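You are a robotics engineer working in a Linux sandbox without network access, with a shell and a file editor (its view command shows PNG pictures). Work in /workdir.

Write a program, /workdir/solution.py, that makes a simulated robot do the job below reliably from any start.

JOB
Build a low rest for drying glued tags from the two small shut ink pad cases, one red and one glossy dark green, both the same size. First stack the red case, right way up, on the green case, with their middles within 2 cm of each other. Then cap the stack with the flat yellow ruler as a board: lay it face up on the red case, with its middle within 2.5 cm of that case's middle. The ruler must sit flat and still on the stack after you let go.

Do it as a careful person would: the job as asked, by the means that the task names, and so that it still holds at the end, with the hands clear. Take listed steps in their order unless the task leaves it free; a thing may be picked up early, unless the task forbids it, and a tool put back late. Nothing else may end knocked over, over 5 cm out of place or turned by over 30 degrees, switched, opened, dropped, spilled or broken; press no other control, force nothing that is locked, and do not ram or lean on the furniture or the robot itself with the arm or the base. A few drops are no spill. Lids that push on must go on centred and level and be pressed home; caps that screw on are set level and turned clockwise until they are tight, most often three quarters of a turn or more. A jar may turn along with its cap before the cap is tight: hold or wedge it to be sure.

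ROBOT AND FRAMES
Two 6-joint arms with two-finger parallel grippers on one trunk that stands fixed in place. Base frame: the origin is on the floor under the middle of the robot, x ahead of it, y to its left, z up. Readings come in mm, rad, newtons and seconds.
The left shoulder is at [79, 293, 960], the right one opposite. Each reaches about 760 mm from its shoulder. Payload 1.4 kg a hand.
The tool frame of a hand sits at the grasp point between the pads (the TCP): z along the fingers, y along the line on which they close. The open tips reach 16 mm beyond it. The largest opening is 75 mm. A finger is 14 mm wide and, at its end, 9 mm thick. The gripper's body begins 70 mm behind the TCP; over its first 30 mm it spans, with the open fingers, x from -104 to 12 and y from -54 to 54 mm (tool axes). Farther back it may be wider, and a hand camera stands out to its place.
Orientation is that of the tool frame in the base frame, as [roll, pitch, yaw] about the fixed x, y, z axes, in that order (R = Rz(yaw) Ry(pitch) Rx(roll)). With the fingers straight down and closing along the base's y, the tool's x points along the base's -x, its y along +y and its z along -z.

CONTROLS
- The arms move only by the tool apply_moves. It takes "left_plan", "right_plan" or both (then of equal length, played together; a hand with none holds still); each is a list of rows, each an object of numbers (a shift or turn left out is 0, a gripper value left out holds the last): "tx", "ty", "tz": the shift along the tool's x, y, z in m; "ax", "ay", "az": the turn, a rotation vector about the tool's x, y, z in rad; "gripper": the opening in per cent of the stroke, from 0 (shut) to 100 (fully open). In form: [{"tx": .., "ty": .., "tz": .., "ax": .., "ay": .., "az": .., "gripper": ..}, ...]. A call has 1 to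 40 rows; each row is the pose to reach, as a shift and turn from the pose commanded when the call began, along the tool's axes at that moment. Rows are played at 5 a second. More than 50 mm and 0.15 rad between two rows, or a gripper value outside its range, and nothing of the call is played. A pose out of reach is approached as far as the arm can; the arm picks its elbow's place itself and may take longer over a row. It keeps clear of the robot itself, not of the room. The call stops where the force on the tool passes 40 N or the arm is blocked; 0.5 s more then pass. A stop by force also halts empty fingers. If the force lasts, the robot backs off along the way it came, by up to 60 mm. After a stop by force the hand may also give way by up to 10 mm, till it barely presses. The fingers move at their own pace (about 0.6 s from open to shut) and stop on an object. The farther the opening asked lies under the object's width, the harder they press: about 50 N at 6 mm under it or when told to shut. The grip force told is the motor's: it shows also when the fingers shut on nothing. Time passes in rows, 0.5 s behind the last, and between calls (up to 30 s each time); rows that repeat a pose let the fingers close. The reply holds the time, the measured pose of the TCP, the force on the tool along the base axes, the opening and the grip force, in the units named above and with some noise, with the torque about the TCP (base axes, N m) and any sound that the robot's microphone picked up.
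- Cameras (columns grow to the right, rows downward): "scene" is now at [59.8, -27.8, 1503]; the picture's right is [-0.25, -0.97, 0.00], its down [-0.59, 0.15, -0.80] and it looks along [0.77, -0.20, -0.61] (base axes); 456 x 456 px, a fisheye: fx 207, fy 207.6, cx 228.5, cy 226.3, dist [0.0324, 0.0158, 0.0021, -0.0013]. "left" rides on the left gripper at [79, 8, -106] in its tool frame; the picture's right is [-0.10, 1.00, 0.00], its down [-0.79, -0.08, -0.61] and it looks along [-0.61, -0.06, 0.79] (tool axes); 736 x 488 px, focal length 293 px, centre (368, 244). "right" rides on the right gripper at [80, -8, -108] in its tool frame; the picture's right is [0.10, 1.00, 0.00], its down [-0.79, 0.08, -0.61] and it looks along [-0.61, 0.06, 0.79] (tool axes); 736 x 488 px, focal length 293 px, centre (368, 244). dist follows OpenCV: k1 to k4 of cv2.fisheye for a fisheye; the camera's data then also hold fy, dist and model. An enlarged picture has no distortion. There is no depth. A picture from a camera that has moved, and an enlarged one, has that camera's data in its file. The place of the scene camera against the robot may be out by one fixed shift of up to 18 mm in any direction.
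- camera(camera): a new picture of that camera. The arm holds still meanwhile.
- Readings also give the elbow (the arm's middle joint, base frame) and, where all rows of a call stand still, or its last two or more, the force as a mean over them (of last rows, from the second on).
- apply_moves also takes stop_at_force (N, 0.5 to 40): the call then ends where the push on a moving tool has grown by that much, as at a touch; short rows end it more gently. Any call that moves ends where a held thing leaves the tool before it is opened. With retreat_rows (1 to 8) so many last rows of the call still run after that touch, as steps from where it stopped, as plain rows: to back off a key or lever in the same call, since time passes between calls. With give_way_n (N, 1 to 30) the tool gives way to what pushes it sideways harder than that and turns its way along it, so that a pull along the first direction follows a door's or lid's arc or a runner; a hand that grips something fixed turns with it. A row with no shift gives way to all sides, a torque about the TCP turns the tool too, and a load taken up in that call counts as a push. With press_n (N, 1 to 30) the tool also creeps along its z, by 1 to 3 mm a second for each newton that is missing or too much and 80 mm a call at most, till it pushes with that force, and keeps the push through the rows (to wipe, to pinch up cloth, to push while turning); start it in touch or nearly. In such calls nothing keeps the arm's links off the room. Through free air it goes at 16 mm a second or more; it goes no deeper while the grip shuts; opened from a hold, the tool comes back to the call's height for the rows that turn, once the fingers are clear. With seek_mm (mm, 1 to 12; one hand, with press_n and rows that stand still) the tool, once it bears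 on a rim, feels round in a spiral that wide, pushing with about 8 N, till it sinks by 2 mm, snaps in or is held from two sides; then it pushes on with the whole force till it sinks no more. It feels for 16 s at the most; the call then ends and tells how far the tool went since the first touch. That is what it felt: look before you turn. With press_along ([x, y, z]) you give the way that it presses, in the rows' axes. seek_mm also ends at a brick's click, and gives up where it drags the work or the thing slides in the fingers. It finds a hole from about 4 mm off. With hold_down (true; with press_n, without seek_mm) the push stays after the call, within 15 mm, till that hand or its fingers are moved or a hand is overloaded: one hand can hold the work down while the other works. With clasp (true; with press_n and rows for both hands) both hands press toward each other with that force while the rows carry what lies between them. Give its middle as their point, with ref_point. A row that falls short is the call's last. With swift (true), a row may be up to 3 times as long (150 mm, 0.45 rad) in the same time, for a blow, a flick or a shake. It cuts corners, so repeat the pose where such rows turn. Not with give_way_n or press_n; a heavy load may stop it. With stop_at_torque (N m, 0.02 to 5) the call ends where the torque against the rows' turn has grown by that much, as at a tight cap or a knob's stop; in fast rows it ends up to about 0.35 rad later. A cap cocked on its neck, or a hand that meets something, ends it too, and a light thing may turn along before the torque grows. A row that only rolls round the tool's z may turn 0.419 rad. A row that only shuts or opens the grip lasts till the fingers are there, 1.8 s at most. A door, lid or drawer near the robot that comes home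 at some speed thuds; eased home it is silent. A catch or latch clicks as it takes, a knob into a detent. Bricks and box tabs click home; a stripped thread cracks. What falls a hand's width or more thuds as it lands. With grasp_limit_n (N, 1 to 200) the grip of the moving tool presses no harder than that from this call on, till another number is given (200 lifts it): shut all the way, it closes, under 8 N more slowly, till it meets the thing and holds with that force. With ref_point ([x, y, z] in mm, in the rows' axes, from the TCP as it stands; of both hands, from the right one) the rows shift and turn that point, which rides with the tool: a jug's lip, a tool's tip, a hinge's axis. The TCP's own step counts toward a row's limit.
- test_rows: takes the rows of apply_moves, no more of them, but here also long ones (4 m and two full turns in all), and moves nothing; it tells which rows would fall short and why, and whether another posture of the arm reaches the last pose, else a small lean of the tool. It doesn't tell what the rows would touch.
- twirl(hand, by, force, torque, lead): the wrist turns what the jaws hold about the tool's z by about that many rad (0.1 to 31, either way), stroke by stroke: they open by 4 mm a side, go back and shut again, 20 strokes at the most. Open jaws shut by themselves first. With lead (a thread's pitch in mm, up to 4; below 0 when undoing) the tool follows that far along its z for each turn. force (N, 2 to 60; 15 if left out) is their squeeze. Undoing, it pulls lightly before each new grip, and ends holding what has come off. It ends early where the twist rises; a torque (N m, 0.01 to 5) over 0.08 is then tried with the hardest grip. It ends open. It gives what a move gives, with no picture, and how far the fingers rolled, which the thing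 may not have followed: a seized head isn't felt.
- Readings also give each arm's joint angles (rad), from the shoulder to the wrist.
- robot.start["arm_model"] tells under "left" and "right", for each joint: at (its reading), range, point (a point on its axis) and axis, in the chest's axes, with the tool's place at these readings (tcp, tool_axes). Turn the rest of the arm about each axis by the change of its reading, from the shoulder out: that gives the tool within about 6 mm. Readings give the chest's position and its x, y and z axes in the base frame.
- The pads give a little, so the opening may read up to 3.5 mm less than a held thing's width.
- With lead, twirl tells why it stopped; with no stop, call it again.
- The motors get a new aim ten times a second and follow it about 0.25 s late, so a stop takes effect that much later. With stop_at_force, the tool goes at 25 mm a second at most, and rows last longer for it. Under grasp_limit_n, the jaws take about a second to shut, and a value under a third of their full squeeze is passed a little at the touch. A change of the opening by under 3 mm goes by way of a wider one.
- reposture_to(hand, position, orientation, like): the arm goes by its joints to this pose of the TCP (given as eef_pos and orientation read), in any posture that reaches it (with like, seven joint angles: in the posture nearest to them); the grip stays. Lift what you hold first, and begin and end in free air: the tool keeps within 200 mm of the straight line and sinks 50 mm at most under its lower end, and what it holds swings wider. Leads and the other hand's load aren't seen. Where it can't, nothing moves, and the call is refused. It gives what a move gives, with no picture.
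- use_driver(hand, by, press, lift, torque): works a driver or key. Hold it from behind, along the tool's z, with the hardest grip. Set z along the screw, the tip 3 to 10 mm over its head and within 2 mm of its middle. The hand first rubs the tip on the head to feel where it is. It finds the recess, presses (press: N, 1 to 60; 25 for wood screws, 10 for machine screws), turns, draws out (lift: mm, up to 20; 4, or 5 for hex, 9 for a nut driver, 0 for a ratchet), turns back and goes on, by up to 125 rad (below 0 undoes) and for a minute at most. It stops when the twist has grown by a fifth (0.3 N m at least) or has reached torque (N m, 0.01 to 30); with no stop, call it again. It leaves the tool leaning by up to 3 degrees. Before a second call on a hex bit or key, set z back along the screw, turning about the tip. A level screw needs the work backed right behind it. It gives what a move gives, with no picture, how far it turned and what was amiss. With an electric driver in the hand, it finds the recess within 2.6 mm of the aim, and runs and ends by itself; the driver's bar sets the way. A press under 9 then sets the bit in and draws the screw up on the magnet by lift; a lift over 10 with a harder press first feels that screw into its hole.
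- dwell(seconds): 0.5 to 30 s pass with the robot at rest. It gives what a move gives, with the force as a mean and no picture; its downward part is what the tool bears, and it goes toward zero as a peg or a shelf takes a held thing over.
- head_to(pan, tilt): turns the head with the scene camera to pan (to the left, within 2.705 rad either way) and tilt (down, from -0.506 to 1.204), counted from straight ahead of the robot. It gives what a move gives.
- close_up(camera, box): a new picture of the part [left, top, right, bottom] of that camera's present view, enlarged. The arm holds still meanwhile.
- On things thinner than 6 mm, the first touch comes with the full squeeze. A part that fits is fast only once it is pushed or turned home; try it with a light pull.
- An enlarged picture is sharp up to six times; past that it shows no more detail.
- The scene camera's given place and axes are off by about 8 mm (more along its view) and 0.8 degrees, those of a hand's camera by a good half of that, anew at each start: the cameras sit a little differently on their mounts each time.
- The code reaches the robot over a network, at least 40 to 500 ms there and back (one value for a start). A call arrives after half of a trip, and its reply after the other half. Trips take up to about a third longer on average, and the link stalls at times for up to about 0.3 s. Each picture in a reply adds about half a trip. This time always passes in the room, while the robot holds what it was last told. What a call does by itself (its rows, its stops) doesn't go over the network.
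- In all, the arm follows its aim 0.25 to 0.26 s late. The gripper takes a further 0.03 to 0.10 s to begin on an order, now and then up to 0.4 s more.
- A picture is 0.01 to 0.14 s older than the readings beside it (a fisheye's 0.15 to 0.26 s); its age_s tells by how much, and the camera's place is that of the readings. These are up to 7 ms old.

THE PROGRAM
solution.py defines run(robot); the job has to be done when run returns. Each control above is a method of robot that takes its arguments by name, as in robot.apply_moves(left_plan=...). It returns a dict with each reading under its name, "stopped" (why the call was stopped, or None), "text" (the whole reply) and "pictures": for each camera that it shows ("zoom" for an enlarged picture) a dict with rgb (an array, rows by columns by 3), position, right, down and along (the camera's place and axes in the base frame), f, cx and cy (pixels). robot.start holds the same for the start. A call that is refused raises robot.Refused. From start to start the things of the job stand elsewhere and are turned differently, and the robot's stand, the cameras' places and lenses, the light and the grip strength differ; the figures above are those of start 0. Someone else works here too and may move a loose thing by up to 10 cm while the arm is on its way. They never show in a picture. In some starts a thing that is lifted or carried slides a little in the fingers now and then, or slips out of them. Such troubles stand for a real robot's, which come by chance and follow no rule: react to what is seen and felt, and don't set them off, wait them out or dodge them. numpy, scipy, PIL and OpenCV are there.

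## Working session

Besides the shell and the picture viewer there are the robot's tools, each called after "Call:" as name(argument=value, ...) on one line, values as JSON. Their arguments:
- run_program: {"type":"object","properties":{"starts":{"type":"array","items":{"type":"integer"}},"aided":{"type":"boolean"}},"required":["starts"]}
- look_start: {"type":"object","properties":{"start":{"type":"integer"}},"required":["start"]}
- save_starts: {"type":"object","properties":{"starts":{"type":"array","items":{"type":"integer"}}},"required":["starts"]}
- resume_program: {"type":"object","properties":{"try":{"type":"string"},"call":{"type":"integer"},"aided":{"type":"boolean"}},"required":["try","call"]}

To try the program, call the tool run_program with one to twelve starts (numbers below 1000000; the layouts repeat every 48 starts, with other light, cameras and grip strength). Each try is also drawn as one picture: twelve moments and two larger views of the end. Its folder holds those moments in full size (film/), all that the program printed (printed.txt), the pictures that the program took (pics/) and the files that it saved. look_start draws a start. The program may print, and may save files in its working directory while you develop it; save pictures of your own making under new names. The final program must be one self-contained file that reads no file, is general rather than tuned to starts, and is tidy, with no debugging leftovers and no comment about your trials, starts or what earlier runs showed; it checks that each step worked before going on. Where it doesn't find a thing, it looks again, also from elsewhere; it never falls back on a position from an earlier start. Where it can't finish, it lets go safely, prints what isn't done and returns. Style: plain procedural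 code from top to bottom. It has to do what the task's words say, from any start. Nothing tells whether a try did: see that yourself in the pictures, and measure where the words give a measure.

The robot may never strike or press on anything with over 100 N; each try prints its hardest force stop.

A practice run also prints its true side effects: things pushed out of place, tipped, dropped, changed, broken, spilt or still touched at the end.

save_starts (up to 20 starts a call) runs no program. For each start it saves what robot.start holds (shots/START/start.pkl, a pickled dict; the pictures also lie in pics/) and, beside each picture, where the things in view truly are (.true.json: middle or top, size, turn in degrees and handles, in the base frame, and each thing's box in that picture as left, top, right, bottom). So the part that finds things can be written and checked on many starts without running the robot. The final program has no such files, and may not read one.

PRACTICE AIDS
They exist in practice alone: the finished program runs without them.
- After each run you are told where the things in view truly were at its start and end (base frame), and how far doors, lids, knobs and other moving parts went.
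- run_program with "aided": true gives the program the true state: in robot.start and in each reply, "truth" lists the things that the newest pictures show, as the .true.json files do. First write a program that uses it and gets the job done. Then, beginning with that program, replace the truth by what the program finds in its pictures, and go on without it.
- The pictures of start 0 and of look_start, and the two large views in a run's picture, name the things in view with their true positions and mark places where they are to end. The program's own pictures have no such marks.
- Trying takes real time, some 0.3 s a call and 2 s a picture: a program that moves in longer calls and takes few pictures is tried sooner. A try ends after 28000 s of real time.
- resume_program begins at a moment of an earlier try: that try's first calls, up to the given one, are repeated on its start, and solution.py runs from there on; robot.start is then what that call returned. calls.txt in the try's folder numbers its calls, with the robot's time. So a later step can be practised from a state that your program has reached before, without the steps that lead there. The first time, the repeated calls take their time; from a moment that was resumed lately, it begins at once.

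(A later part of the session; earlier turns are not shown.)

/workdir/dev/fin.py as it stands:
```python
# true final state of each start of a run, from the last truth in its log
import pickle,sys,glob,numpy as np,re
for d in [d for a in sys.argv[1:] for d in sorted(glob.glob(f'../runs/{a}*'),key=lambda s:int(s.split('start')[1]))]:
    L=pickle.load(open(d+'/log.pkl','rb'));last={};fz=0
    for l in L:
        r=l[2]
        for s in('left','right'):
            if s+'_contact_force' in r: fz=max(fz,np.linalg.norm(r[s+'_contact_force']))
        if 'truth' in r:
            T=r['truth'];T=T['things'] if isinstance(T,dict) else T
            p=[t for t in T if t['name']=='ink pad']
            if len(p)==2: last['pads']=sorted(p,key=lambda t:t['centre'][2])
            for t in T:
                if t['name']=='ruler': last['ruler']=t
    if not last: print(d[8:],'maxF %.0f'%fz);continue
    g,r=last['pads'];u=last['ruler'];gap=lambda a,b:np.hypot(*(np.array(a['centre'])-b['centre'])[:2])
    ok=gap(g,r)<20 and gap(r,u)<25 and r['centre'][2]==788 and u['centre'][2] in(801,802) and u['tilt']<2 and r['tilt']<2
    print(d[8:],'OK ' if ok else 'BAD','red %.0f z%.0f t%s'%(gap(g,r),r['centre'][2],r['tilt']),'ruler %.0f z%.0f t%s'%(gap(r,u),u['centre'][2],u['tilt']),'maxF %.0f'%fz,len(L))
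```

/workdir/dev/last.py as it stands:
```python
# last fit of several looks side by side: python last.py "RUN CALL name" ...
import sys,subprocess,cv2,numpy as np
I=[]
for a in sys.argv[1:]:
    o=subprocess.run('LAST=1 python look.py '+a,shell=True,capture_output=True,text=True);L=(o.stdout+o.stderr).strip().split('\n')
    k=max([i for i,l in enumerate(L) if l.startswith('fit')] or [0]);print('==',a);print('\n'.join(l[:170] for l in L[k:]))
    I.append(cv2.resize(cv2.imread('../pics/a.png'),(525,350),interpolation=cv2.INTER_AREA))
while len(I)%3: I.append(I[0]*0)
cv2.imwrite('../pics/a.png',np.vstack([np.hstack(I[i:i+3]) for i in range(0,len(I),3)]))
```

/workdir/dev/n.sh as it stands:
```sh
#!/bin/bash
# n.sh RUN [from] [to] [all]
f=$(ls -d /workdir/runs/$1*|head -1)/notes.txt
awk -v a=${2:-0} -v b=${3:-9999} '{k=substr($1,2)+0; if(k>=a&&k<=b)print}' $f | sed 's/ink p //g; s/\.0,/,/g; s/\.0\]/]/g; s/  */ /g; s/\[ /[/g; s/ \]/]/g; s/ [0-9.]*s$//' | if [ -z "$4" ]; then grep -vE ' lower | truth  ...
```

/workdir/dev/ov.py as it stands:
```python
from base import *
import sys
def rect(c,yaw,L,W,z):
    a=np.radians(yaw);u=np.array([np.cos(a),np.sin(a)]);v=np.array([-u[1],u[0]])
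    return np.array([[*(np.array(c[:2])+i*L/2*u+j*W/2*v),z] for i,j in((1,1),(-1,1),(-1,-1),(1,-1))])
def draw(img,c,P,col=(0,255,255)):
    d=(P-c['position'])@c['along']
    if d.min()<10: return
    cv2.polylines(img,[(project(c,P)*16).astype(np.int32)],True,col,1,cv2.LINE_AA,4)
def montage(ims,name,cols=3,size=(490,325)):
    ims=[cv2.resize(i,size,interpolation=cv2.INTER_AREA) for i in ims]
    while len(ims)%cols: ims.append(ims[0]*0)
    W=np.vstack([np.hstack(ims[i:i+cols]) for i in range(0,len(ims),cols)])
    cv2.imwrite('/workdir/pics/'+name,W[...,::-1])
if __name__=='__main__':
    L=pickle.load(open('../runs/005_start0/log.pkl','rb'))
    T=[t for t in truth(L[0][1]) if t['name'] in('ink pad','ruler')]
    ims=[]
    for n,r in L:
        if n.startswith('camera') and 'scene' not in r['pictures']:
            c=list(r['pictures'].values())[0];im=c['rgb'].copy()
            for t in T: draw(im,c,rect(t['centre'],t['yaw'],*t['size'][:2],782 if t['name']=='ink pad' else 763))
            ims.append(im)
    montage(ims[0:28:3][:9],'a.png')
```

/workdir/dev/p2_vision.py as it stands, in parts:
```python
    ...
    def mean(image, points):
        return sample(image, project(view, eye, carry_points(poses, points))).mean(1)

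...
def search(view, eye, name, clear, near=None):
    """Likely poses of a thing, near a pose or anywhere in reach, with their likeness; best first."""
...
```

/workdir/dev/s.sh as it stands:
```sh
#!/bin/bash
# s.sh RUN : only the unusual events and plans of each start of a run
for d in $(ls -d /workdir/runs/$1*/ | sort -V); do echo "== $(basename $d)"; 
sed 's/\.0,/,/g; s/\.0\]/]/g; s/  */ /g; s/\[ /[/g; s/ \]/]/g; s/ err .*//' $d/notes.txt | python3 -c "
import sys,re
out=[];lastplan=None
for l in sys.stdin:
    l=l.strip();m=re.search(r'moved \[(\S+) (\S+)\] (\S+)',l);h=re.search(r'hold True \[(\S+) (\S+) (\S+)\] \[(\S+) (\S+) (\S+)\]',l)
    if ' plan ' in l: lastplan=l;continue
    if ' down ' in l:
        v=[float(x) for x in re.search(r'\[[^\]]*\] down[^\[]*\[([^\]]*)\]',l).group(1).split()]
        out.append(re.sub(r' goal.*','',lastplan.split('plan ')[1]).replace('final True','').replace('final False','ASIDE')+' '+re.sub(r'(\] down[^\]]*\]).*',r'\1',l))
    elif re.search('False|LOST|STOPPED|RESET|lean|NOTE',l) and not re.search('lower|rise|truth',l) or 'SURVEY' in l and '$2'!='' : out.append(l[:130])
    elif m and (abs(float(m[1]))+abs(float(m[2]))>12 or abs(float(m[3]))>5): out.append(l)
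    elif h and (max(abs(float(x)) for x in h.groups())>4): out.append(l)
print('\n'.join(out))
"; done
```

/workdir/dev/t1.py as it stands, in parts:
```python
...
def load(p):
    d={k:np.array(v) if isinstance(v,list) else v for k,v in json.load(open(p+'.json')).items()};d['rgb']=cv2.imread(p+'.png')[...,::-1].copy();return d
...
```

```bash
cd /workdir/dev; python3 fin.py 023; python3 edge2.py 023; ./s.sh 023 | cut -c1-120
```

```text
023_start97 OK  red 6 z788 t0 ruler 4 z801 t0 maxF 10 174
023_start101 OK  red 4 z788 t0 ruler 1 z801 t0 maxF 13 117
023_start105 OK  red 2 z788 t0 ruler 1 z801 t0 maxF 17 111
023_start113 OK  red 5 z788 t0 ruler 4 z801 t0 maxF 11 175
023_start114 OK  red 5 z788 t0 ruler 3 z801 t0 maxF 15 198
023_start116 OK  red 4 z788 t0 ruler 7 z801 t0 maxF 12 113
023_start119 OK  red 3 z788 t0 ruler 1 z801 t0 maxF 14 113
023_start125 OK  red 3 z788 t0 ruler 2 z801 t0 maxF 12 160
023_start97 green 98 ruler in air [223, 173, 73, 98, 137, 100] after slip []
023_start101 green 67 ruler in air [166, 114, 65] after slip []
023_start105 green 145 ruler in air [234, 156, 144] after slip []
023_start113 green 98 ruler in air [183, 169, 164, 200, 166, 24, 98] after slip []
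023_start114 green 93 ruler in air [143, 134, 95] after slip []
023_start116 green 139 ruler in air [222, 177, 137] after slip []
023_start119 green 84 ruler in air [110, 122, 84] after slip []
023_start125 green 55 ruler in air [136, 96, 53] after slip []
== 023_start97
right cost 0.1 tilt 28 back 0  [23] down False True [-0.2 0.6 0.2]
right cost 0.0 tilt 28 back 2  [44] down True [-1.9 -1.2 -1.1]
left cost 0.8 tilt 44 back 24  [76] down True True [-1.3 0.2 -3.]
[85] look left red True [601.2 -135.7 780.] 107 moved [-12.5 -41.4] 89.9
[87] look left red True [636.9 -117. 780.] 108 moved [7.5 -39.6] 0.6
left cost 3.3 tilt 44 back 23 ASIDE [103] down True [-4. 3.3 -8.5]
[118] look scene red True [601.1 -93.9 780.] -163 moved [32.8 27.1] 89.5
right cost 0.2 tilt 28 back 0  [136] down True True [0.8 0.7 -0.4]
[148] NOTE far end 4.00 1.0 0.017580686
right cost 0.0 tilt 28 back 1  [159] down False [-1.9 -0.6 -1.]
== 023_start101
left cost 0.7 tilt 44 back 0  [24] down False True [0.9 -0.3 -0.]
left cost 0.1 tilt 43 back -0  [45] down True [-1.8 1.7 0.2]
right cost 0.2 tilt 28 back 12  [78] down True True [1.6 0. 0.]
[90] NOTE far end -2.00 1.0 0.0359449
right cost 0.0 tilt 29 back 13  [102] down True [-1. -0. -1.7]
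== 023_start105
right cost 0.8 tilt 44 back 4  [24] down False True [0.2 -0.7 1.6]
[26] hold True [3.7 0. 3.3] [0. -5.3 -0.] red sunk -2.6
[31] hold True [-2.3 0. -2.4] [0. 4.8 -0.] red sunk 2.0
right cost 0.2 tilt 44 back 5  [44] down True [-1.6 -1.1 -0.7]
[61] look left ruler False
left cost 2.9 tilt 50 back 72  [78] down True True [-1.6 2.1 -0.5]
[80] hold False [0. -0. 0.] [0. 0. 0.] ruler sunk inf
[90] NOTE far end 0.00 1.0 0.053566653
left cost 0.3 tilt 49 back 70  [96] down False [0.4 0.5 -1.]
== 023_start113
right cost 0.3 tilt 35 back 0  [23] down False True [0.6 1.2 -0.8]
right cost 0.0 tilt 35 back 1  [44] down True [-4.4 -1.2 -1.7]
[64] look left ruler True [554.7 118.2 760.] 132 moved [-54.7 1.5] 0.0
left cost 0.8 tilt 44 back 12  [83] down True True [-1.4 0.5 -2.3]
[92] look left red False
[94] look left red False
left cost 3.7 tilt 44 back 11 ASIDE [106] down False [-0.4 0. -1.]
left cost 0.9 tilt 44 back 24  [137] down True True [-1.6 -0.3 -1.4]
[146] look left red False
[151] NOTE far end 2.00 1.0 0.001781338
left cost 0.0 tilt 46 back 22  [160] down False [-2.1 0.4 -1.]
== 023_start114
[12] look right red True [429.3 10.1 760.] 138 moved [30.1 -82.6] 0.6
right cost 0.0 tilt -0 back 0  [24] down False True [-0.7 1.3 -0.3]
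[34] hold True [-0.7 -0. -1.8] [-0. 4.1 0.] red sunk 2.1
[34] look right green True [518.8 -142.8 760.] 52 moved [-13.8 7.1] 1.4
[36] look right green True [542.1 -133.3 760.] 51 moved [21.9 -12.3] -0.2
[42] look right green True [551. -129.8 760.] 50 moved [8.3 -4.7] -1.5
[44] look right green True [482. -146.3 760.] -37 moved [-57.1 42.] -87.1
[50] look right green True [530.7 -125.7 760.] 51 moved [26.2 45.9] 88.1
[53] AIM RESET -13.33
right cost 0.0 tilt -2 back -0  [53] down False [83.1 15.7 10.5]
right cost 4.8 tilt -1 back -0 ASIDE [73] down True [-0.4 -0.3 -0.3]
[75] hold True [0.3 -0. 1.8] [0. -4.1 0.] red sunk 0.6
[87] look scene ruler True [344.7 124.4 760.] -144 moved [-9.4 -17.1] 8.4
right cost 0.1 tilt 10 back 0  [103] down False True [-0.3 2. 1.6]
right cost 0.0 tilt 9 back -0  [127] down True [-2.8 -1.5 0.1]
right cost 0.0 tilt 20 back 0  [160] down True True [-0.2 1.4 -0.2]
[172] NOTE far end 2.00 1.0 0.016089858
right cost 0.0 tilt 21 back 1  [183] down False [-1. -0.5 -1.]
== 023_start116
right cost 0.2 tilt 28 back 0  [22] down False True [2.1 2.4 0.6]
right cost 0.1 tilt 29 back 0  [43] down True [-2.3 -0.2 -1.6]
left cost 2.8 tilt 50 back 72  [76] down True True [-2.5 2.3 -0.]
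[88] NOTE far end 4.00 1.0 0.0589897
left cost 0.4 tilt 51 back 69  [98] down False [-0.4 1.3 -0.8]
== 023_start119
right cost 0.6 tilt 40 back 0  [23] down False True [1.7 3.3 2.2]
right cost 0.1 tilt 40 back -1  [45] down True [-2.9 -0.5 -0.1]
right cost 0.5 tilt 40 back 12  [76] down True True [-1.8 -1.9 0.4]
[87] look right red False
[88] NOTE far end 2.00 1.0 0.13032012
right cost 0.0 tilt 41 back 10  [98] down False [-0.1 -0.2 0.2]
== 023_start125
left cost 4.1 tilt 44 back 4 ASIDE [23] down False True [1.2 -1.7 0.1]
left cost 3.3 tilt 44 back 5 ASIDE [41] down True [-4.4 0.7 -5.7]
[43] hold True [1. 0. 2.7] [0. -5. 0.] red sunk -3.4
right cost 0.4 tilt 35 back 4  [71] down False True [0.7 2. -0.2]
right cost 0.0 tilt 40 back 6  [93] down True [-3.1 -0.3 -0.4]
right cost 0.4 tilt 35 back 12  [125] down True True [-0.8 -0.1 0.2]
[136] look right red False
[137] NOTE far end 2.00 1.0 0.023090672
right cost 0.0 tilt 36 back 12  [144] down False [1.1 0.5 -0.5]
```

```bash
cd /workdir/dev; python3 last.py "023_start97 85 red" "023_start97 87 red" "023_start113 92 red" "023_start114 34 green" "023_start114 36 green" "023_start114 44 green" | cut -c1-190
```

```text
== 023_start97 85 red
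fit [-0.  -1.3  1.9 -0.8] [21.  23.1  2.4]
   red [ 601.2 -135.7  780. ] 106.9 4 5 like 0.52 merit 0.84 [0.3700000047683716, 0.8899999856948853] col[-0.1  0.3] dar[-2.5 -1.5] top[-0.  0.] top[0.3 0.1] top:no dar:n
locate True
== 023_start97 87 red
fit [-0.4 -1.8  1.5 -0.7] [18.1 22.9  4.1]
   red [ 636.9 -117.   780. ] 107.5 4 5 like 0.32 merit 0.86 [0.6899999976158142, 0.9100000262260437] col[ 0.2 -0.1] dar[-0.2 -0.1] dar:- top[0.5 0.2] top[-8.4 -4.1] dar[
locate True
== 023_start113 92 red
fit [ 0.6  0.2 -1.  -2.2] [-13.3  16.1  -2.7]
   red [580.5 -58.2 780. ] 43.5 1 6 like 0.42 merit 0.00 0 col:no dar:- dar:no top[ 0.2 -0.2] top:no dar:no dar:no
locate False
== 023_start114 34 green
fit [ 0.3  3.9  0.2 -3.2] [18.7 16.   4.3]
   green [ 518.8 -142.8  760. ] 51.6 5 6 like 0.72 merit 0.84 [0.7400000095367432, 0.8500000238418579] top[0.9 0.6] col[0.3 0.9] col[2.3 2.1] top[-0.7  1.3] dar[ 0.9 -0.9
   ruler [341.9 109.2 760. ] -148.6 2 2 like 0.60 merit 0.92 [0.8399999737739563, 0.8399999737739563] rim:- rim[0.7 0.4] rim:- rim[ 1. -0.]
locate True
== 023_start114 36 green
fit [ 0.2  4.8 -0.2 -3.2] [18.2 16.1  0.4]
   green [ 542.1 -133.3  760. ] 51.3 6 7 like 0.62 merit 0.85 [0.6299999952316284, 0.8399999737739563] top[-9.1 -8.1] col[-1.7 -0.9] dar[-0.1 -0.6] col[-0.3  0.2] dar[-0.
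locate True
== 023_start114 44 green
fit [ 0.3  4.3 -0.9 -3.9] [13.6 14.2  2.2]
   green [ 482.  -146.3  760. ] -37.3 3 4 like 0.47 merit 0.76 [0.5699999928474426, 0.7799999713897705] top[-0.3  0.4] top:no top:- col[ 1.  -0.4] dar[ 0.1 -0.4] dar:-
   ruler [344.2 104.8 760. ] -152.7 2 2 like 0.38 merit 0.91 [0.8199999928474426, 0.8199999928474426] rim:- rim[0.3 0.3] rim:- rim[ 1.1 -0.5]
locate True
```

View /workdir/pics/a.png

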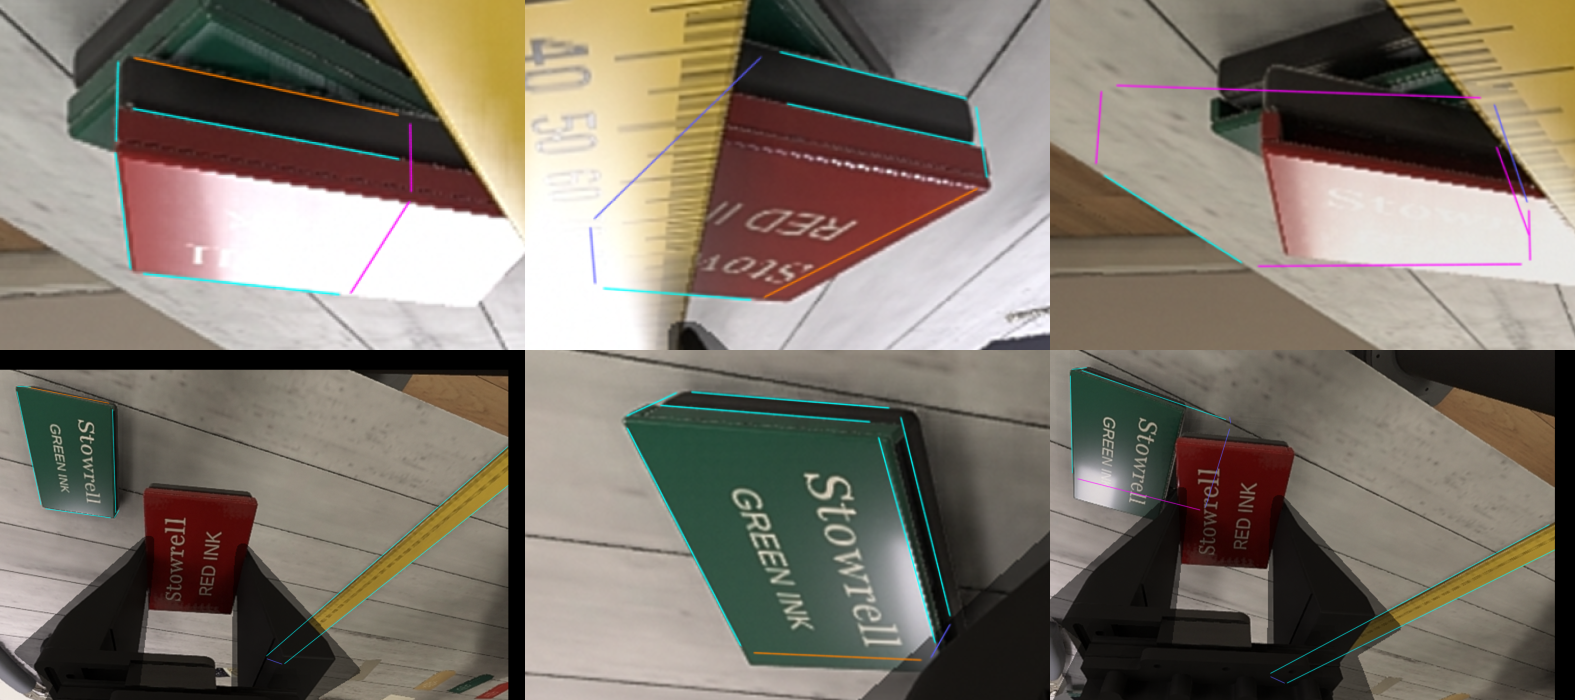

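```bash
cd /workdir/dev; N=100 ./n.sh 023_start114 8 75 all | grep -v " lower \| rise " | cut -c1-135; N=100 ./n.sh 023_start97 62 88 all | grep -v " lower \| rise \|face" | cut -c1-135
```

```text
[8] look scene green True [532.1 -136. 760.] 51 err [-0.1 0.9 -0.7] [-3.1 -0. -2.6]
[8] SURVEY [] gaps [151, 208.5]
[8] plan right cost 0.0 tilt 20 back 0 final True goal [532.1 -136. 780.] -159
[10] truth [397, -86, 768] 138.0 0 | [532, -148, 768] 50.0 0 | ruler [351, 110, 761] -145.0 0
[10] look right red True [396. -71.2 760.] 138 moved [0.6 -2.7] -0.5 err [0.1 4.1 -0.8 -2.7] [16.4 11. -6.9]
[12] truth [429, -6, 768] 139.0 0 | [532, -148, 768] 50.0 0 | ruler [351, 110, 761] -145.0 0
[12] look right red True [429.3 10.1 760.] 138 moved [30.1 -82.6] 0.6 err [-0.1 4.5 -0.8 -2.9] [16.5 12.5 -5.5]
[12] plan right cost 0.0 tilt -0 back 0 final True goal [532. -135.4 780.] -69
[14] truth [429, -6, 768] 139.0 0 | [532, -148, 768] 50.0 0 | ruler [351, 110, 761] -145.0 0
[14] look right red True [428.1 8.8 760.] 138 moved [0. 1.8] -0.2 err [0.2 4.8 0. -2.8] [17. 15.7 -4.5]
[14] plan right cost 0.0 tilt -0 back 0 final True goal [533.1 -136.8 780.] -70
[16] truth [429, -6, 768] 139.0 0 | [532, -148, 768] 50.0 0 | ruler [351, 110, 761] -145.0 0
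[16] look right red True [427.3 9.9 760.] 138 moved [1.3 -0.2] 0.0 err [0.2 4.9 0.2 -2.7] [17.4 15.5 -5.9]
[24] truth [429, -6, 768] 139.0 0 | [532, -148, 768] 50.0 0 | ruler [351, 110, 761] -145.0 0
[24] look right red True [426.4 10.7 760.] 138 moved [1.2 -0.] 0.1 err [0.1 5. -0. -2.7] [18.2 15.1 -6.7]
[24] down False True [-0.7 1.3 -0.3] [1.4 0.6 0.3]
[25] width 55.00
[26] truth [428, -7, 768] 139.0 0 | [532, -148, 768] 50.0 0 | ruler [351, 110, 761] -145.0 0
[26] hold True [-0.5 -0. 2.1] [-0. -3.1 -0.] red sunk -2.0
[31] truth [428, -7, 806] 139.0 0 | [532, -148, 768] 50.0 0 | ruler [351, 110, 761] -145.0 0
[31] hold True [-0.3 0. -0.3] [0. 0.1 0.] red sunk 0.3
[31] plan right cost 0.0 tilt 3 back -1 final True goal [533.1 -136.8 780.] -70
[34] truth [475, -76, 843] -124.0 3 | [532, -148, 768] 50.0 0 | ruler [351, 110, 761] -145.0 0
[34] hold True [-0.7 -0. -1.8] [-0. 4.1 0.] red sunk 2.1
[34] look right green True [518.8 -142.8 760.] 52 moved [-13.8 7.1] 1.4 err [0.3 3.9 0.2 -3.2] [18.7 16. 4.3]
[34] plan right cost 0.0 tilt -1 back -0 final True goal [518.8 -142.8 780.] -73
[36] truth [423, -100, 785] -128.0 3 | [532, -148, 768] 50.0 0 | ruler [351, 110, 761] -145.0 0
[36] hold True [0. -0. 0.] [0. -0. 0.] red sunk 2.0
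[36] look right green True [542.1 -133.3 760.] 51 moved [21.9 -12.3] -0.2 err [0.2 4.8 -0.2 -3.2] [18.2 16.1 0.4]
[40] plan right cost 0.1 tilt -1 back -0 final True goal [542.1 -133.3 780.] -64
[42] truth [480, -68, 828] -119.0 1 | [532, -148, 768] 50.0 0 | ruler [351, 110, 761] -145.0 0
[42] hold True [-0.1 0. -0.1] [0. 0.1 0.] red sunk 2.1
[42] look right green True [551. -129.8 760.] 50 moved [8.3 -4.7] -1.5 err [0.3 5.1 -0.3 -3.2] [15.6 14.6 0.]
[42] plan right cost 0.1 tilt -2 back 0 final True goal [551. -129.8 780.] -60
[44] truth [479, -107, 798] -115.0 2 | [532, -148, 768] 50.0 0 | ruler [351, 110, 761] -145.0 0
[44] hold True [0.2 -0. 0.2] [-0. -0.3 -0.] red sunk 1.9
[44] look right green True [482. -146.3 760.] -37 moved [-57.1 42.] -87.1 err [0.3 4.3 -0.9 -3.9] [13.6 14.2 2.2]
[48] plan right cost 0.0 tilt -1 back -0 final True goal [482. -146.3 780.] -77
[50] truth [467, -86, 814] -133.0 3 | [532, -148, 768] 50.0 0 | ruler [351, 110, 761] -145.0 0
[50] hold True [-0.1 0. -0.2] [0. 0.2 0.] red sunk 2.1
[50] look right green True [530.7 -125.7 760.] 51 moved [26.2 45.9] 88.1 err [0.2 4.3 -1.5 -3.9] [13.6 14.8 -5.3]
[50] plan right cost 0.0 tilt -2 back -0 final True goal [530.7 -125.7 780.] -64
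[52] truth [443, -109, 790] -120.0 5 | [532, -148, 768] 50.0 0 | ruler [351, 110, 761] -145.0 0
[52] hold True [0. -0. 0.] [-0. -0. 0.] red sunk 2.0
[52] look right green True [529.4 -126.8 760.] 51 moved [-1.7 0.3] 0.4 err [0.3 4.9 -1.3 -3.7] [15.7 16.1 -6.3]
[53] AIM RESET -13.33
[53] down False [83.1 15.7 10.5]
[57] plan right cost 4.8 tilt -1 back -0 final False goal [460. 0. 760.] 135
[61] truth [473, -26, 793] 134.0 1 | [534, -149, 768] 52.0 0 | ruler [351, 110, 761] -145.0 0
[61] hold True [-0.1 0. -0.4] [0. -0.1 0.] red sunk 2.4
[73] down True [-0.4 -0.3 -0.3]
[75] truth [467, -23, 768] 134.0 0 | [534, -149, 768] 52.0 0 | ruler [351, 110, 761] -145.0 0
[75] hold True [0.3 -0. 1.8] [0. -4.1 0.] red sunk 0.6
[63] truth [582, -111, 788] -162.0 0 | [580, -112, 768] 173.0 0 | ruler [503, 141, 761] -54.0 0
[63] look left ruler True [523.3 161. 760.] 125 moved [0. -0.3] -0.1 err [0.5 0.4 1.3 0.6] [22.7 17.2 -0.7]
[63] plan left cost 0.8 tilt 44 back 24 final True goal [601. -92.4 800.] 142
[65] truth [582, -111, 788] -162.0 0 | [580, -112, 768] 173.0 0 | ruler [503, 141, 761] -54.0 0
[65] look left ruler True [523.4 161. 760.] 125 moved [-0. -0.1] -0.2 err [0.6 -0.1 1.6 0.6] [20.8 18.4 -0.1]
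[75] truth [582, -111, 788] -162.0 0 | [580, -112, 768] 173.0 0 | ruler [503, 141, 761] -54.0 0
[75] look left ruler True [523.1 160.9 760.] 125 moved [-0. 0.3] 0.0 err [0.6 -0. 1.6 0.6] [21.2 18.2 0.3]
[76] down True True [-1.3 0.2 -3.] [2.7 -1. 1.5]
[77] width 32.70
[78] truth [582, -111, 788] -162.0 0 | [580, -112, 768] 173.0 0 | ruler [505, 140, 761] -54.0 0
[78] hold True [0.2 0.3 0.4] [0. -1. 0.3] ruler sunk -0.8
[83] truth [582, -111, 788] -162.0 0 | [580, -112, 768] 173.0 0 | ruler [505, 141, 830] -54.0 0
[83] hold True [-0.1 -0.4 1.6] [-0. 0.5 0.1] ruler sunk -1.4
[83] plan left cost 0.1 tilt 45 back 23 final True goal [601. -92.4 800.] 142
[85] truth [582, -111, 788] -162.0 0 | [580, -112, 768] 173.0 0 | ruler [627, -51, 834] -38.0 1
[85] hold True [-0. -0.6 -0.6] [-0. -0.2 0.4] ruler sunk -1.0
[85] look left red True [601.2 -135.7 780.] 107 moved [-12.5 -41.4] 89.9 err [-0. -1.3 1.9 -0.8] [21. 23.1 2.4]
[85] plan left cost 1.3 tilt 45 back 23 final True goal [601.2 -135.7 800.] 137
[87] truth [582, -111, 788] -162.0 0 | [580, -112, 768] 173.0 0 | ruler [583, -149, 817] -43.0 2
[87] hold True [0. 0.7 0.1] [0.1 0.7 -0.4] ruler sunk -0.8
[87] look left red True [636.9 -117. 780.] 108 moved [7.5 -39.6] 0.6 err [-0.4 -1.8 1.5 -0.7] [18.1 22.9 4.1]
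```

```bash
cd /workdir/dev; python3 - <<'E'
import pickle,numpy as np
np.set_printoptions(suppress=True,precision=2,linewidth=200)
L=pickle.load(open('../runs/023_start114/log.pkl','rb'))
for i in [30,32,33,35,37,38,39,41,43,49,51,53]:
    n,k,r=L[i]
    print(i,n,len(k.get('right_plan',[])),r['stopped'],r['right_eef_pos'],r['right_orientation'],r['right_joint angles'], {a:round(b,3) for a,b in k['right_plan'][-1].items()} if 'right_plan' in k else '')
print(L[33][2]['text'][:900])
print([ (j['range']) for j in L[0][2]['arm_model']['right']['joints']] if 'joints' in L[0][2]['arm_model']['right'] else L[0][2]['arm_model']['right'].keys())
E
```

```text
30 apply_moves 4 None [429.5, 7.1, 824.0] [3.052, 0.012, 2.357] [0.6, 0.869, 0.0, 1.21, 0.974, 1.566, 1.384] {'tx': -0.001, 'ty': 0.006, 'tz': -0.029, 'ax': -0.014, 'ay': -0.002, 'az': 0.002}
32 apply_moves 20 None [512.3, -15.2, 846.5] [3.081, 0.235, -2.761] [0.541, 1.269, 0.0, 0.337, 1.295, 1.546, 0.157] {'tx': -0.114, 'ty': -0.014, 'tz': -0.033, 'ax': 0.029, 'ay': 0.054, 'az': -2.126}
33 apply_moves 6 None [456.5, -72.9, 844.4] [3.135, 0.032, -2.229] [0.548, 0.984, 0.0, 0.906, 1.223, 1.553, -0.365] {'tx': 0.018, 'ty': -0.022, 'tz': -0.008, 'ax': 0.01, 'ay': -0.043, 'az': -0.53}
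35 apply_moves 7 None [419.6, -87.5, 798.6] [3.135, 0.021, -2.294] [0.559, 0.862, 0.0, 1.323, 0.939, 1.559, -0.29] {'tx': 0.047, 'ty': 0.025, 'tz': 0.062, 'ax': -0.015, 'ay': 0.076, 'az': 0.073}
37 apply_moves 2 None [415.2, -85.4, 785.8] [3.119, 0.012, -2.293] [0.564, 0.885, 0.0, 1.335, 0.915, 1.546, -0.284] {'tx': 0.001, 'ty': 0.005, 'tz': 0.013, 'ax': -0.029, 'ay': 0.005, 'az': -0.001}
38 apply_moves 2 None [413.4, -87.9, 787.3] [3.121, 0.0, -2.293] [0.562, 0.885, 0.0, 1.333, 0.929, 1.55, -0.286] {'tx': -0.0, 'ty': -0.003, 'tz': -0.008, 'ax': 0.018, 'ay': -0.003, 'az': 0.0}
39 apply_moves 4 None [410.6, -89.9, 794.0] [3.115, -0.016, -2.293] [0.562, 0.874, 0.0, 1.325, 0.963, 1.55, -0.286] {'tx': 0.0, 'ty': -0.001, 'tz': -0.014, 'ax': -0.0, 'ay': -0.0, 'az': -0.0}
41 apply_moves 3 None [494.0, -43.9, 862.8] [-3.073, 0.114, -2.131] [0.574, 1.173, 0.0, 0.466, 1.372, 1.585, -0.433] {'tx': -0.064, 'ty': -0.01, 'tz': -0.019, 'ax': -0.011, 'ay': -0.005, 'az': -0.171}
43 apply_moves 7 None [449.1, -112.7, 791.4] [-3.131, -0.016, -2.068] [0.51, 0.935, 0.0, 1.222, 0.991, 1.588, -0.564] {'tx': 0.062, 'ty': -0.012, 'tz': 0.058, 'ax': 0.007, 'ay': 0.014, 'az': -0.059}
49 apply_moves 5 None [464.5, -72.7, 827.4] [-3.136, 0.012, -2.379] [0.534, 1.072, 0.0, 0.81, 1.246, 1.573, -0.229] {'tx': -0.047, 'ty': 0.01, 'tz': 0.002, 'ax': 0.006, 'ay': -0.026, 'az': 0.317}
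51 apply_moves 6 None [439.6, -97.3, 803.8] [-3.14, -0.021, -2.157] [0.539, 0.935, 0.0, 1.171, 1.052, 1.581, -0.445] {'tx': 0.034, 'ty': -0.003, 'tz': 0.018, 'ax': 0.007, 'ay': 0.02, 'az': -0.228}
53 apply_moves 17 None [448.3, -154.5, 792.9] [-3.065, 0.009, -1.576] [0.464, 0.728, 0.0, 1.599, 0.742, 1.597, -1.101] {'tx': 0.041, 'ty': -0.042, 'tz': 0.008, 'ax': 0.078, 'ay': -0.063, 'az': -0.573}
time_s: 44.2
left_eef_pos: [287.3, 450.3, 1009.9]
left_orientation: [3.14, 0.096, -2.841]
left_contact_force: [-1.5, -1.3, -0.3]
left_torque: [0.0, 0.03, 0.0]
left_gripper_width: 74.9
left_gripper_force: 0.0
left_joint angles: [-0.557, 0.084, 0.0, 1.607, 1.358, 1.548, -0.255]
left_elbow: [95.6, 321.7, 1222.4]
right_eef_pos: [456.5, -72.9, 844.4]
right_orientation: [3.135, 0.032, -2.229]
right_contact_force: [11.1, 6.3, -1.0]
right_torque: [0.03, 0.07, -0.03]
right_gripper_width: 54.6
right_gripper_force: 55.5
right_joint angles: [0.548, 0.984, 0.0, 0.906, 1.223, 1.553, -0.365]
right_elbow: [263.7, -176.0, 1108.1]
right joints allow a turn about the tool's z of: [2.443, -1.745]
chest position: [0.1, -0.1, 960.2]
chest axes: [[1.0, 0.0, 0.0], [0.0, 1.0, 0.0], [0.0, 0.0, 1.0]]
head pan, tilt: [-0.002, 0.949]
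dict_keys(['at', 'range', 'point', 'axis', 'slides', 'tcp', 'tool_axes'])
```

```bash
cd /workdir/dev; python3 - <<'E'
import pickle,numpy as np,glob,re,collections
L=pickle.load(open('../runs/023_start114/log.pkl','rb'))
for i in [32,41,53]:
    t=L[i][2]['text'];print(i,[l for l in t.split('\n') if not re.match(r'(left|right)_|chest|head|time',l)],[k for k in L[i][2] if not k.startswith(('left_','right_'))])
C=collections.Counter()
for f in sorted(glob.glob('../runs/0[12]*/log.pkl')):
    L=pickle.load(open(f,'rb'))
    for i,l in enumerate(L):
        if l[0]=='apply_moves':
            for s in l[2]['text'].split('\n'):
                if not re.match(r'(left|right)_|chest|head|time|(left|right) joints allow',s): C[re.sub(r'-?[\d.]+','#',s)[:200]]+=1
for k,v in C.most_common(): print(v,k)
E
```

```text
32 ['right hand out of reach, approached as far as the arm can: row 12 (row 12: joint 4 at its end (1 is at the shoulder); short by 6.0 mm and 0.105 rad)', "right joints allow a turn about the tool's z of: [1.92, -2.269]"] ['stopped', 'text', 'time_s', 'right hand out of reach, approached as far as the arm can', "right joints allow a turn about the tool's z of", 'chest position', 'chest axes', 'head pan, tilt', 'truth', 'pictures']
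41 ["right joints allow a turn about the tool's z of: [2.618, -1.571]"] ['stopped', 'text', 'time_s', "right joints allow a turn about the tool's z of", 'chest position', 'chest axes', 'head pan, tilt', 'truth', 'pictures']
53 ["right joints allow a turn about the tool's z of: [3.316, -0.873]"] ['stopped', 'text', 'time_s', "right joints allow a turn about the tool's z of", 'chest position', 'chest axes', 'head pan, tilt', 'truth', 'pictures']
40 stops so far: #, the hardest at # N
17 stopped in row # (right hand): the held thing left the tool; the commanded pose is now the measured one
9 stopped in row # (left hand): the held thing left the tool; the commanded pose is now the measured one
8 heard: thud
3 right hand out of reach, approached as far as the arm can: row # (row #: joint # at its end (# is at the shoulder); short by # mm and # rad)
2 right hand out of reach, approached as far as the arm can: row # (row #: the arm can't take that pose from this posture; short by # mm and # rad)
2 stopped in row # (left hand): the force on the tool passed its limit at # N (the readings are from after the stop); the commanded pose is now the measured one
2 heard: thud, thud
```

```bash
cd /workdir/dev; cat > /tmp/o.py <<'E'
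import pickle,numpy as np,glob,re
from scipy.spatial.transform import Rotation as R
np.set_printoptions(suppress=True,precision=1,linewidth=200)
def rd(r,s): T=np.eye(4);T[:3,:3]=R.from_euler('xyz',r[s+'_orientation']).as_matrix();T[:3,3]=r[s+'_eef_pos'];return T
def st(row): T=np.eye(4);T[:3,:3]=R.from_rotvec([row.get(k,0) for k in('ax','ay','az')]).as_matrix();T[:3,3]=[1000*row.get(k,0) for k in('tx','ty','tz')];return T
for f in sorted(glob.glob('../runs/0[12]*/log.pkl')):
    L=pickle.load(open(f,'rb'))
    for i,l in enumerate(L):
        if l[0]=='apply_moves' and 'out of reach' in l[2]['text']:
            s='right';m=re.search(r'as far as the arm can: (.*)',l[2]['text']).group(1);print(f[8:-8],i,len(l[1][s+'_plan']),m[:110])
            A=rd(l[2],s);out=[]
            for j in range(i+1,len(L)):
                if L[j][0]=='apply_moves' and s+'_plan' in L[j][1]:
                    A=A@st(L[j][1][s+'_plan'][-1]);M=rd(L[j][2],s);out.append(np.r_[M[:3,3]-A[:3,3],np.degrees(R.from_matrix(M[:3,:3]@A[:3,:3].T).as_rotvec())])
                    if len(out)>=12 or L[j][2]['stopped'] or 'out of reach' in L[j][2]['text']: break
            if out: print('   measured - (reset aim): mean',np.mean(out,0),len(out))
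L=pickle.load(open('../runs/023_start119/log.pkl','rb'));s='right';A=rd(L[0][2],s);out=[]
for l in L[1:]:
    if l[0]=='apply_moves' and s+'_plan' in l[1]:
        A=A@st(l[1][s+'_plan'][-1]);M=rd(l[2],s);out.append(np.r_[M[:3,3]-A[:3,3],np.degrees(R.from_matrix(M[:3,:3]@A[:3,:3].T).as_rotvec())])
print('normal',np.mean(out,0),np.std(out,0),np.abs(out).max(0))
E
python3 /tmp/o.py; python3 look.py 023_start97 85 red | cut -c1-200; python3 look.py 023_start113 92 red | cut -c1-200
```

```text
013_start1 2 7 row 3 (row 3: joint 4 at its end (1 is at the shoulder); short by 33.0 mm and 0.0 rad)
   measured - (reset aim): mean [ 2.   1.5  0.2 -0.  -1.2 -2.4] 3
013_start1 5 4 row 3 (row 3: joint 6 at its end (1 is at the shoulder); short by 2.0 mm and 0.122 rad)
   measured - (reset aim): mean [-3.1 -1.1 -1.  -0.1  0.   0.7] 4
015_start3 113 15 row 4 (row 4: the arm can't take that pose from this posture; short by 3.0 mm and 0.105 rad)
   measured - (reset aim): mean [-83.2 -23.3 -71.5  -2.   -1.  -70.4] 1
015_start3 115 12 row 1 (row 1: the arm can't take that pose from this posture; short by 10.0 mm and 0.105 rad)
   measured - (reset aim): mean [ 8.3  0.9 17.1  1.6 -2.2 -0. ] 12
023_start114 32 20 row 12 (row 12: joint 4 at its end (1 is at the shoulder); short by 6.0 mm and 0.105 rad)
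   measured - (reset aim): mean [-50.4 -31.8  16.2  -6.    9.8   0.1] 12
normal [-0.7  1.3  1.9  0.2  0.1  0.1] [1.8 1.8 7.  0.5 0.6 0.2] [ 5.   5.3 15.   1.5  1.6  0.4]
fit [ 0.5 -0.   1.6  0.4] [20.7 18.7  0.3]
   red [601.7 -92.2 780. ] 16.9 1 3 like 0.29 merit 0.00 0 top:no dar:no top[-0.1  0.1] top:no dar:- dar[1.7 1.2]
fit [ 0.5 -0.   1.6  0.4] [20.7 18.7  0.3]
   red [601.7 -92.2 780. ] 16.8 1 3 like 0.29 merit 0.00 0 top:no dar[-0.7  2.6] top[-0.1  0.1] top:no dar:- dar[1.7 1.2]
fit [-0.  -1.3  1.9 -0.8] [20.9 23.   2.4]
   red [ 601.2 -135.7  780. ] 106.9 4 5 like 0.52 merit 0.84 [0.3700000047683716, 0.8899999856948853] col[-0.1  0.3] dar[-2.5 -1.5] top[-0.   0.1] top[0.3 0.1] top:no dar:no dar[ 1.1 -0.2]
fit [ 0.5 -0.   1.5  0.4] [20.7 18.7  0.3]
   red [601.7 -92.2 780. ] 16.8 1 3 like 0.29 merit 0.00 0 top:no dar[-0.6  2.6] top[-0.1  0.1] top:no dar:- dar[1.8 1.2]
fit [ 0.5 -0.   1.5  0.4] [20.7 18.7  0.3]
   red [601.7 -92.2 780. ] 16.8 1 3 like 0.29 merit 0.00 0 top:no dar[-0.7  2.6] top[-0.1  0.1] top:no dar:- dar[1.7 1.1]
fit [ 0.6 -0.   1.6  0.6] [21.2 18.2  0.3]
   red [ 579.3 -152.1  771. ] 97.9 0 7 like 0.09 merit 0.00 0 col:no dar:no top:no top:no top:no dar:no dar:no
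fit [-0.1 -1.3  1.9 -0.9] [20.7 23.5  2.1]
   red [ 600.5 -135.3  780. ] 107.0 4 5 like 0.52 merit 0.84 [0.3700000047683716, 0.8899999856948853] col[-0.1  0.4] dar[-2.5 -1.4] top[-0.   0.1] top[0.4 0.1] top:no dar:no dar[ 1.1 -0.1]
   green [598.7 -94.  760. ] -8.5 0 5 like 0.07 merit 0.00 0 top[ 4.1 -4.1] dar:no col:no dar:no top:- dar:- dar:no
fit [-0.  -1.3  1.9 -0.8] [21.  23.1  2.4]
   red [ 601.2 -135.7  780. ] 106.9 4 5 like 0.52 merit 0.84 [0.3700000047683716, 0.8899999856948853] col[-0.1  0.3] dar[-2.5 -1.5] top[-0.  0.] top[0.3 0.1] top:no dar:no dar[ 1.1 -0.2]
locate True
fit [ 0.6  0.4 -1.2 -2.4] [-13.6  15.4  -2.5]
   red [597.6 -41.6 780. ] 22.8 1 2 like 0.30 merit 0.00 0 top:- dar:no top[-0.1  0.2] top:no dar:- dar[1.6 0.3]
fit [ 0.6  0.2 -1.  -2.2] [-13.3  16.1  -2.7]
   red [581.3 -59.  780. ] 43.5 1 6 like 0.39 merit 0.00 0 col:no dar:- dar:no top[ 0.1 -0.2] top:no dar:no dar:no
fit [ 0.6  0.4 -1.2 -2.4] [-13.5  15.4  -2.5]
   red [597.6 -41.6 780. ] 22.8 1 2 like 0.30 merit 0.00 0 top:- dar:no top[-0.1  0.3] top:no dar:- dar[1.9 0.3]
fit [ 0.6  0.4 -1.2 -2.4] [-13.6  15.4  -2.5]
   red [597.6 -41.6 780. ] 22.8 1 2 like 0.30 merit 0.00 0 top:- dar:no top[-0.2  0.2] top:no dar:- dar[1.6 0.3]
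fit [ 0.6  0.2 -1.  -2.2] [-13.3  16.1  -2.7]
   red [580.5 -58.2 780. ] 43.5 1 6 like 0.42 merit 0.00 0 col:no dar:- dar:no top[ 0.2 -0.2] top:no dar:no dar:no
locate False
```

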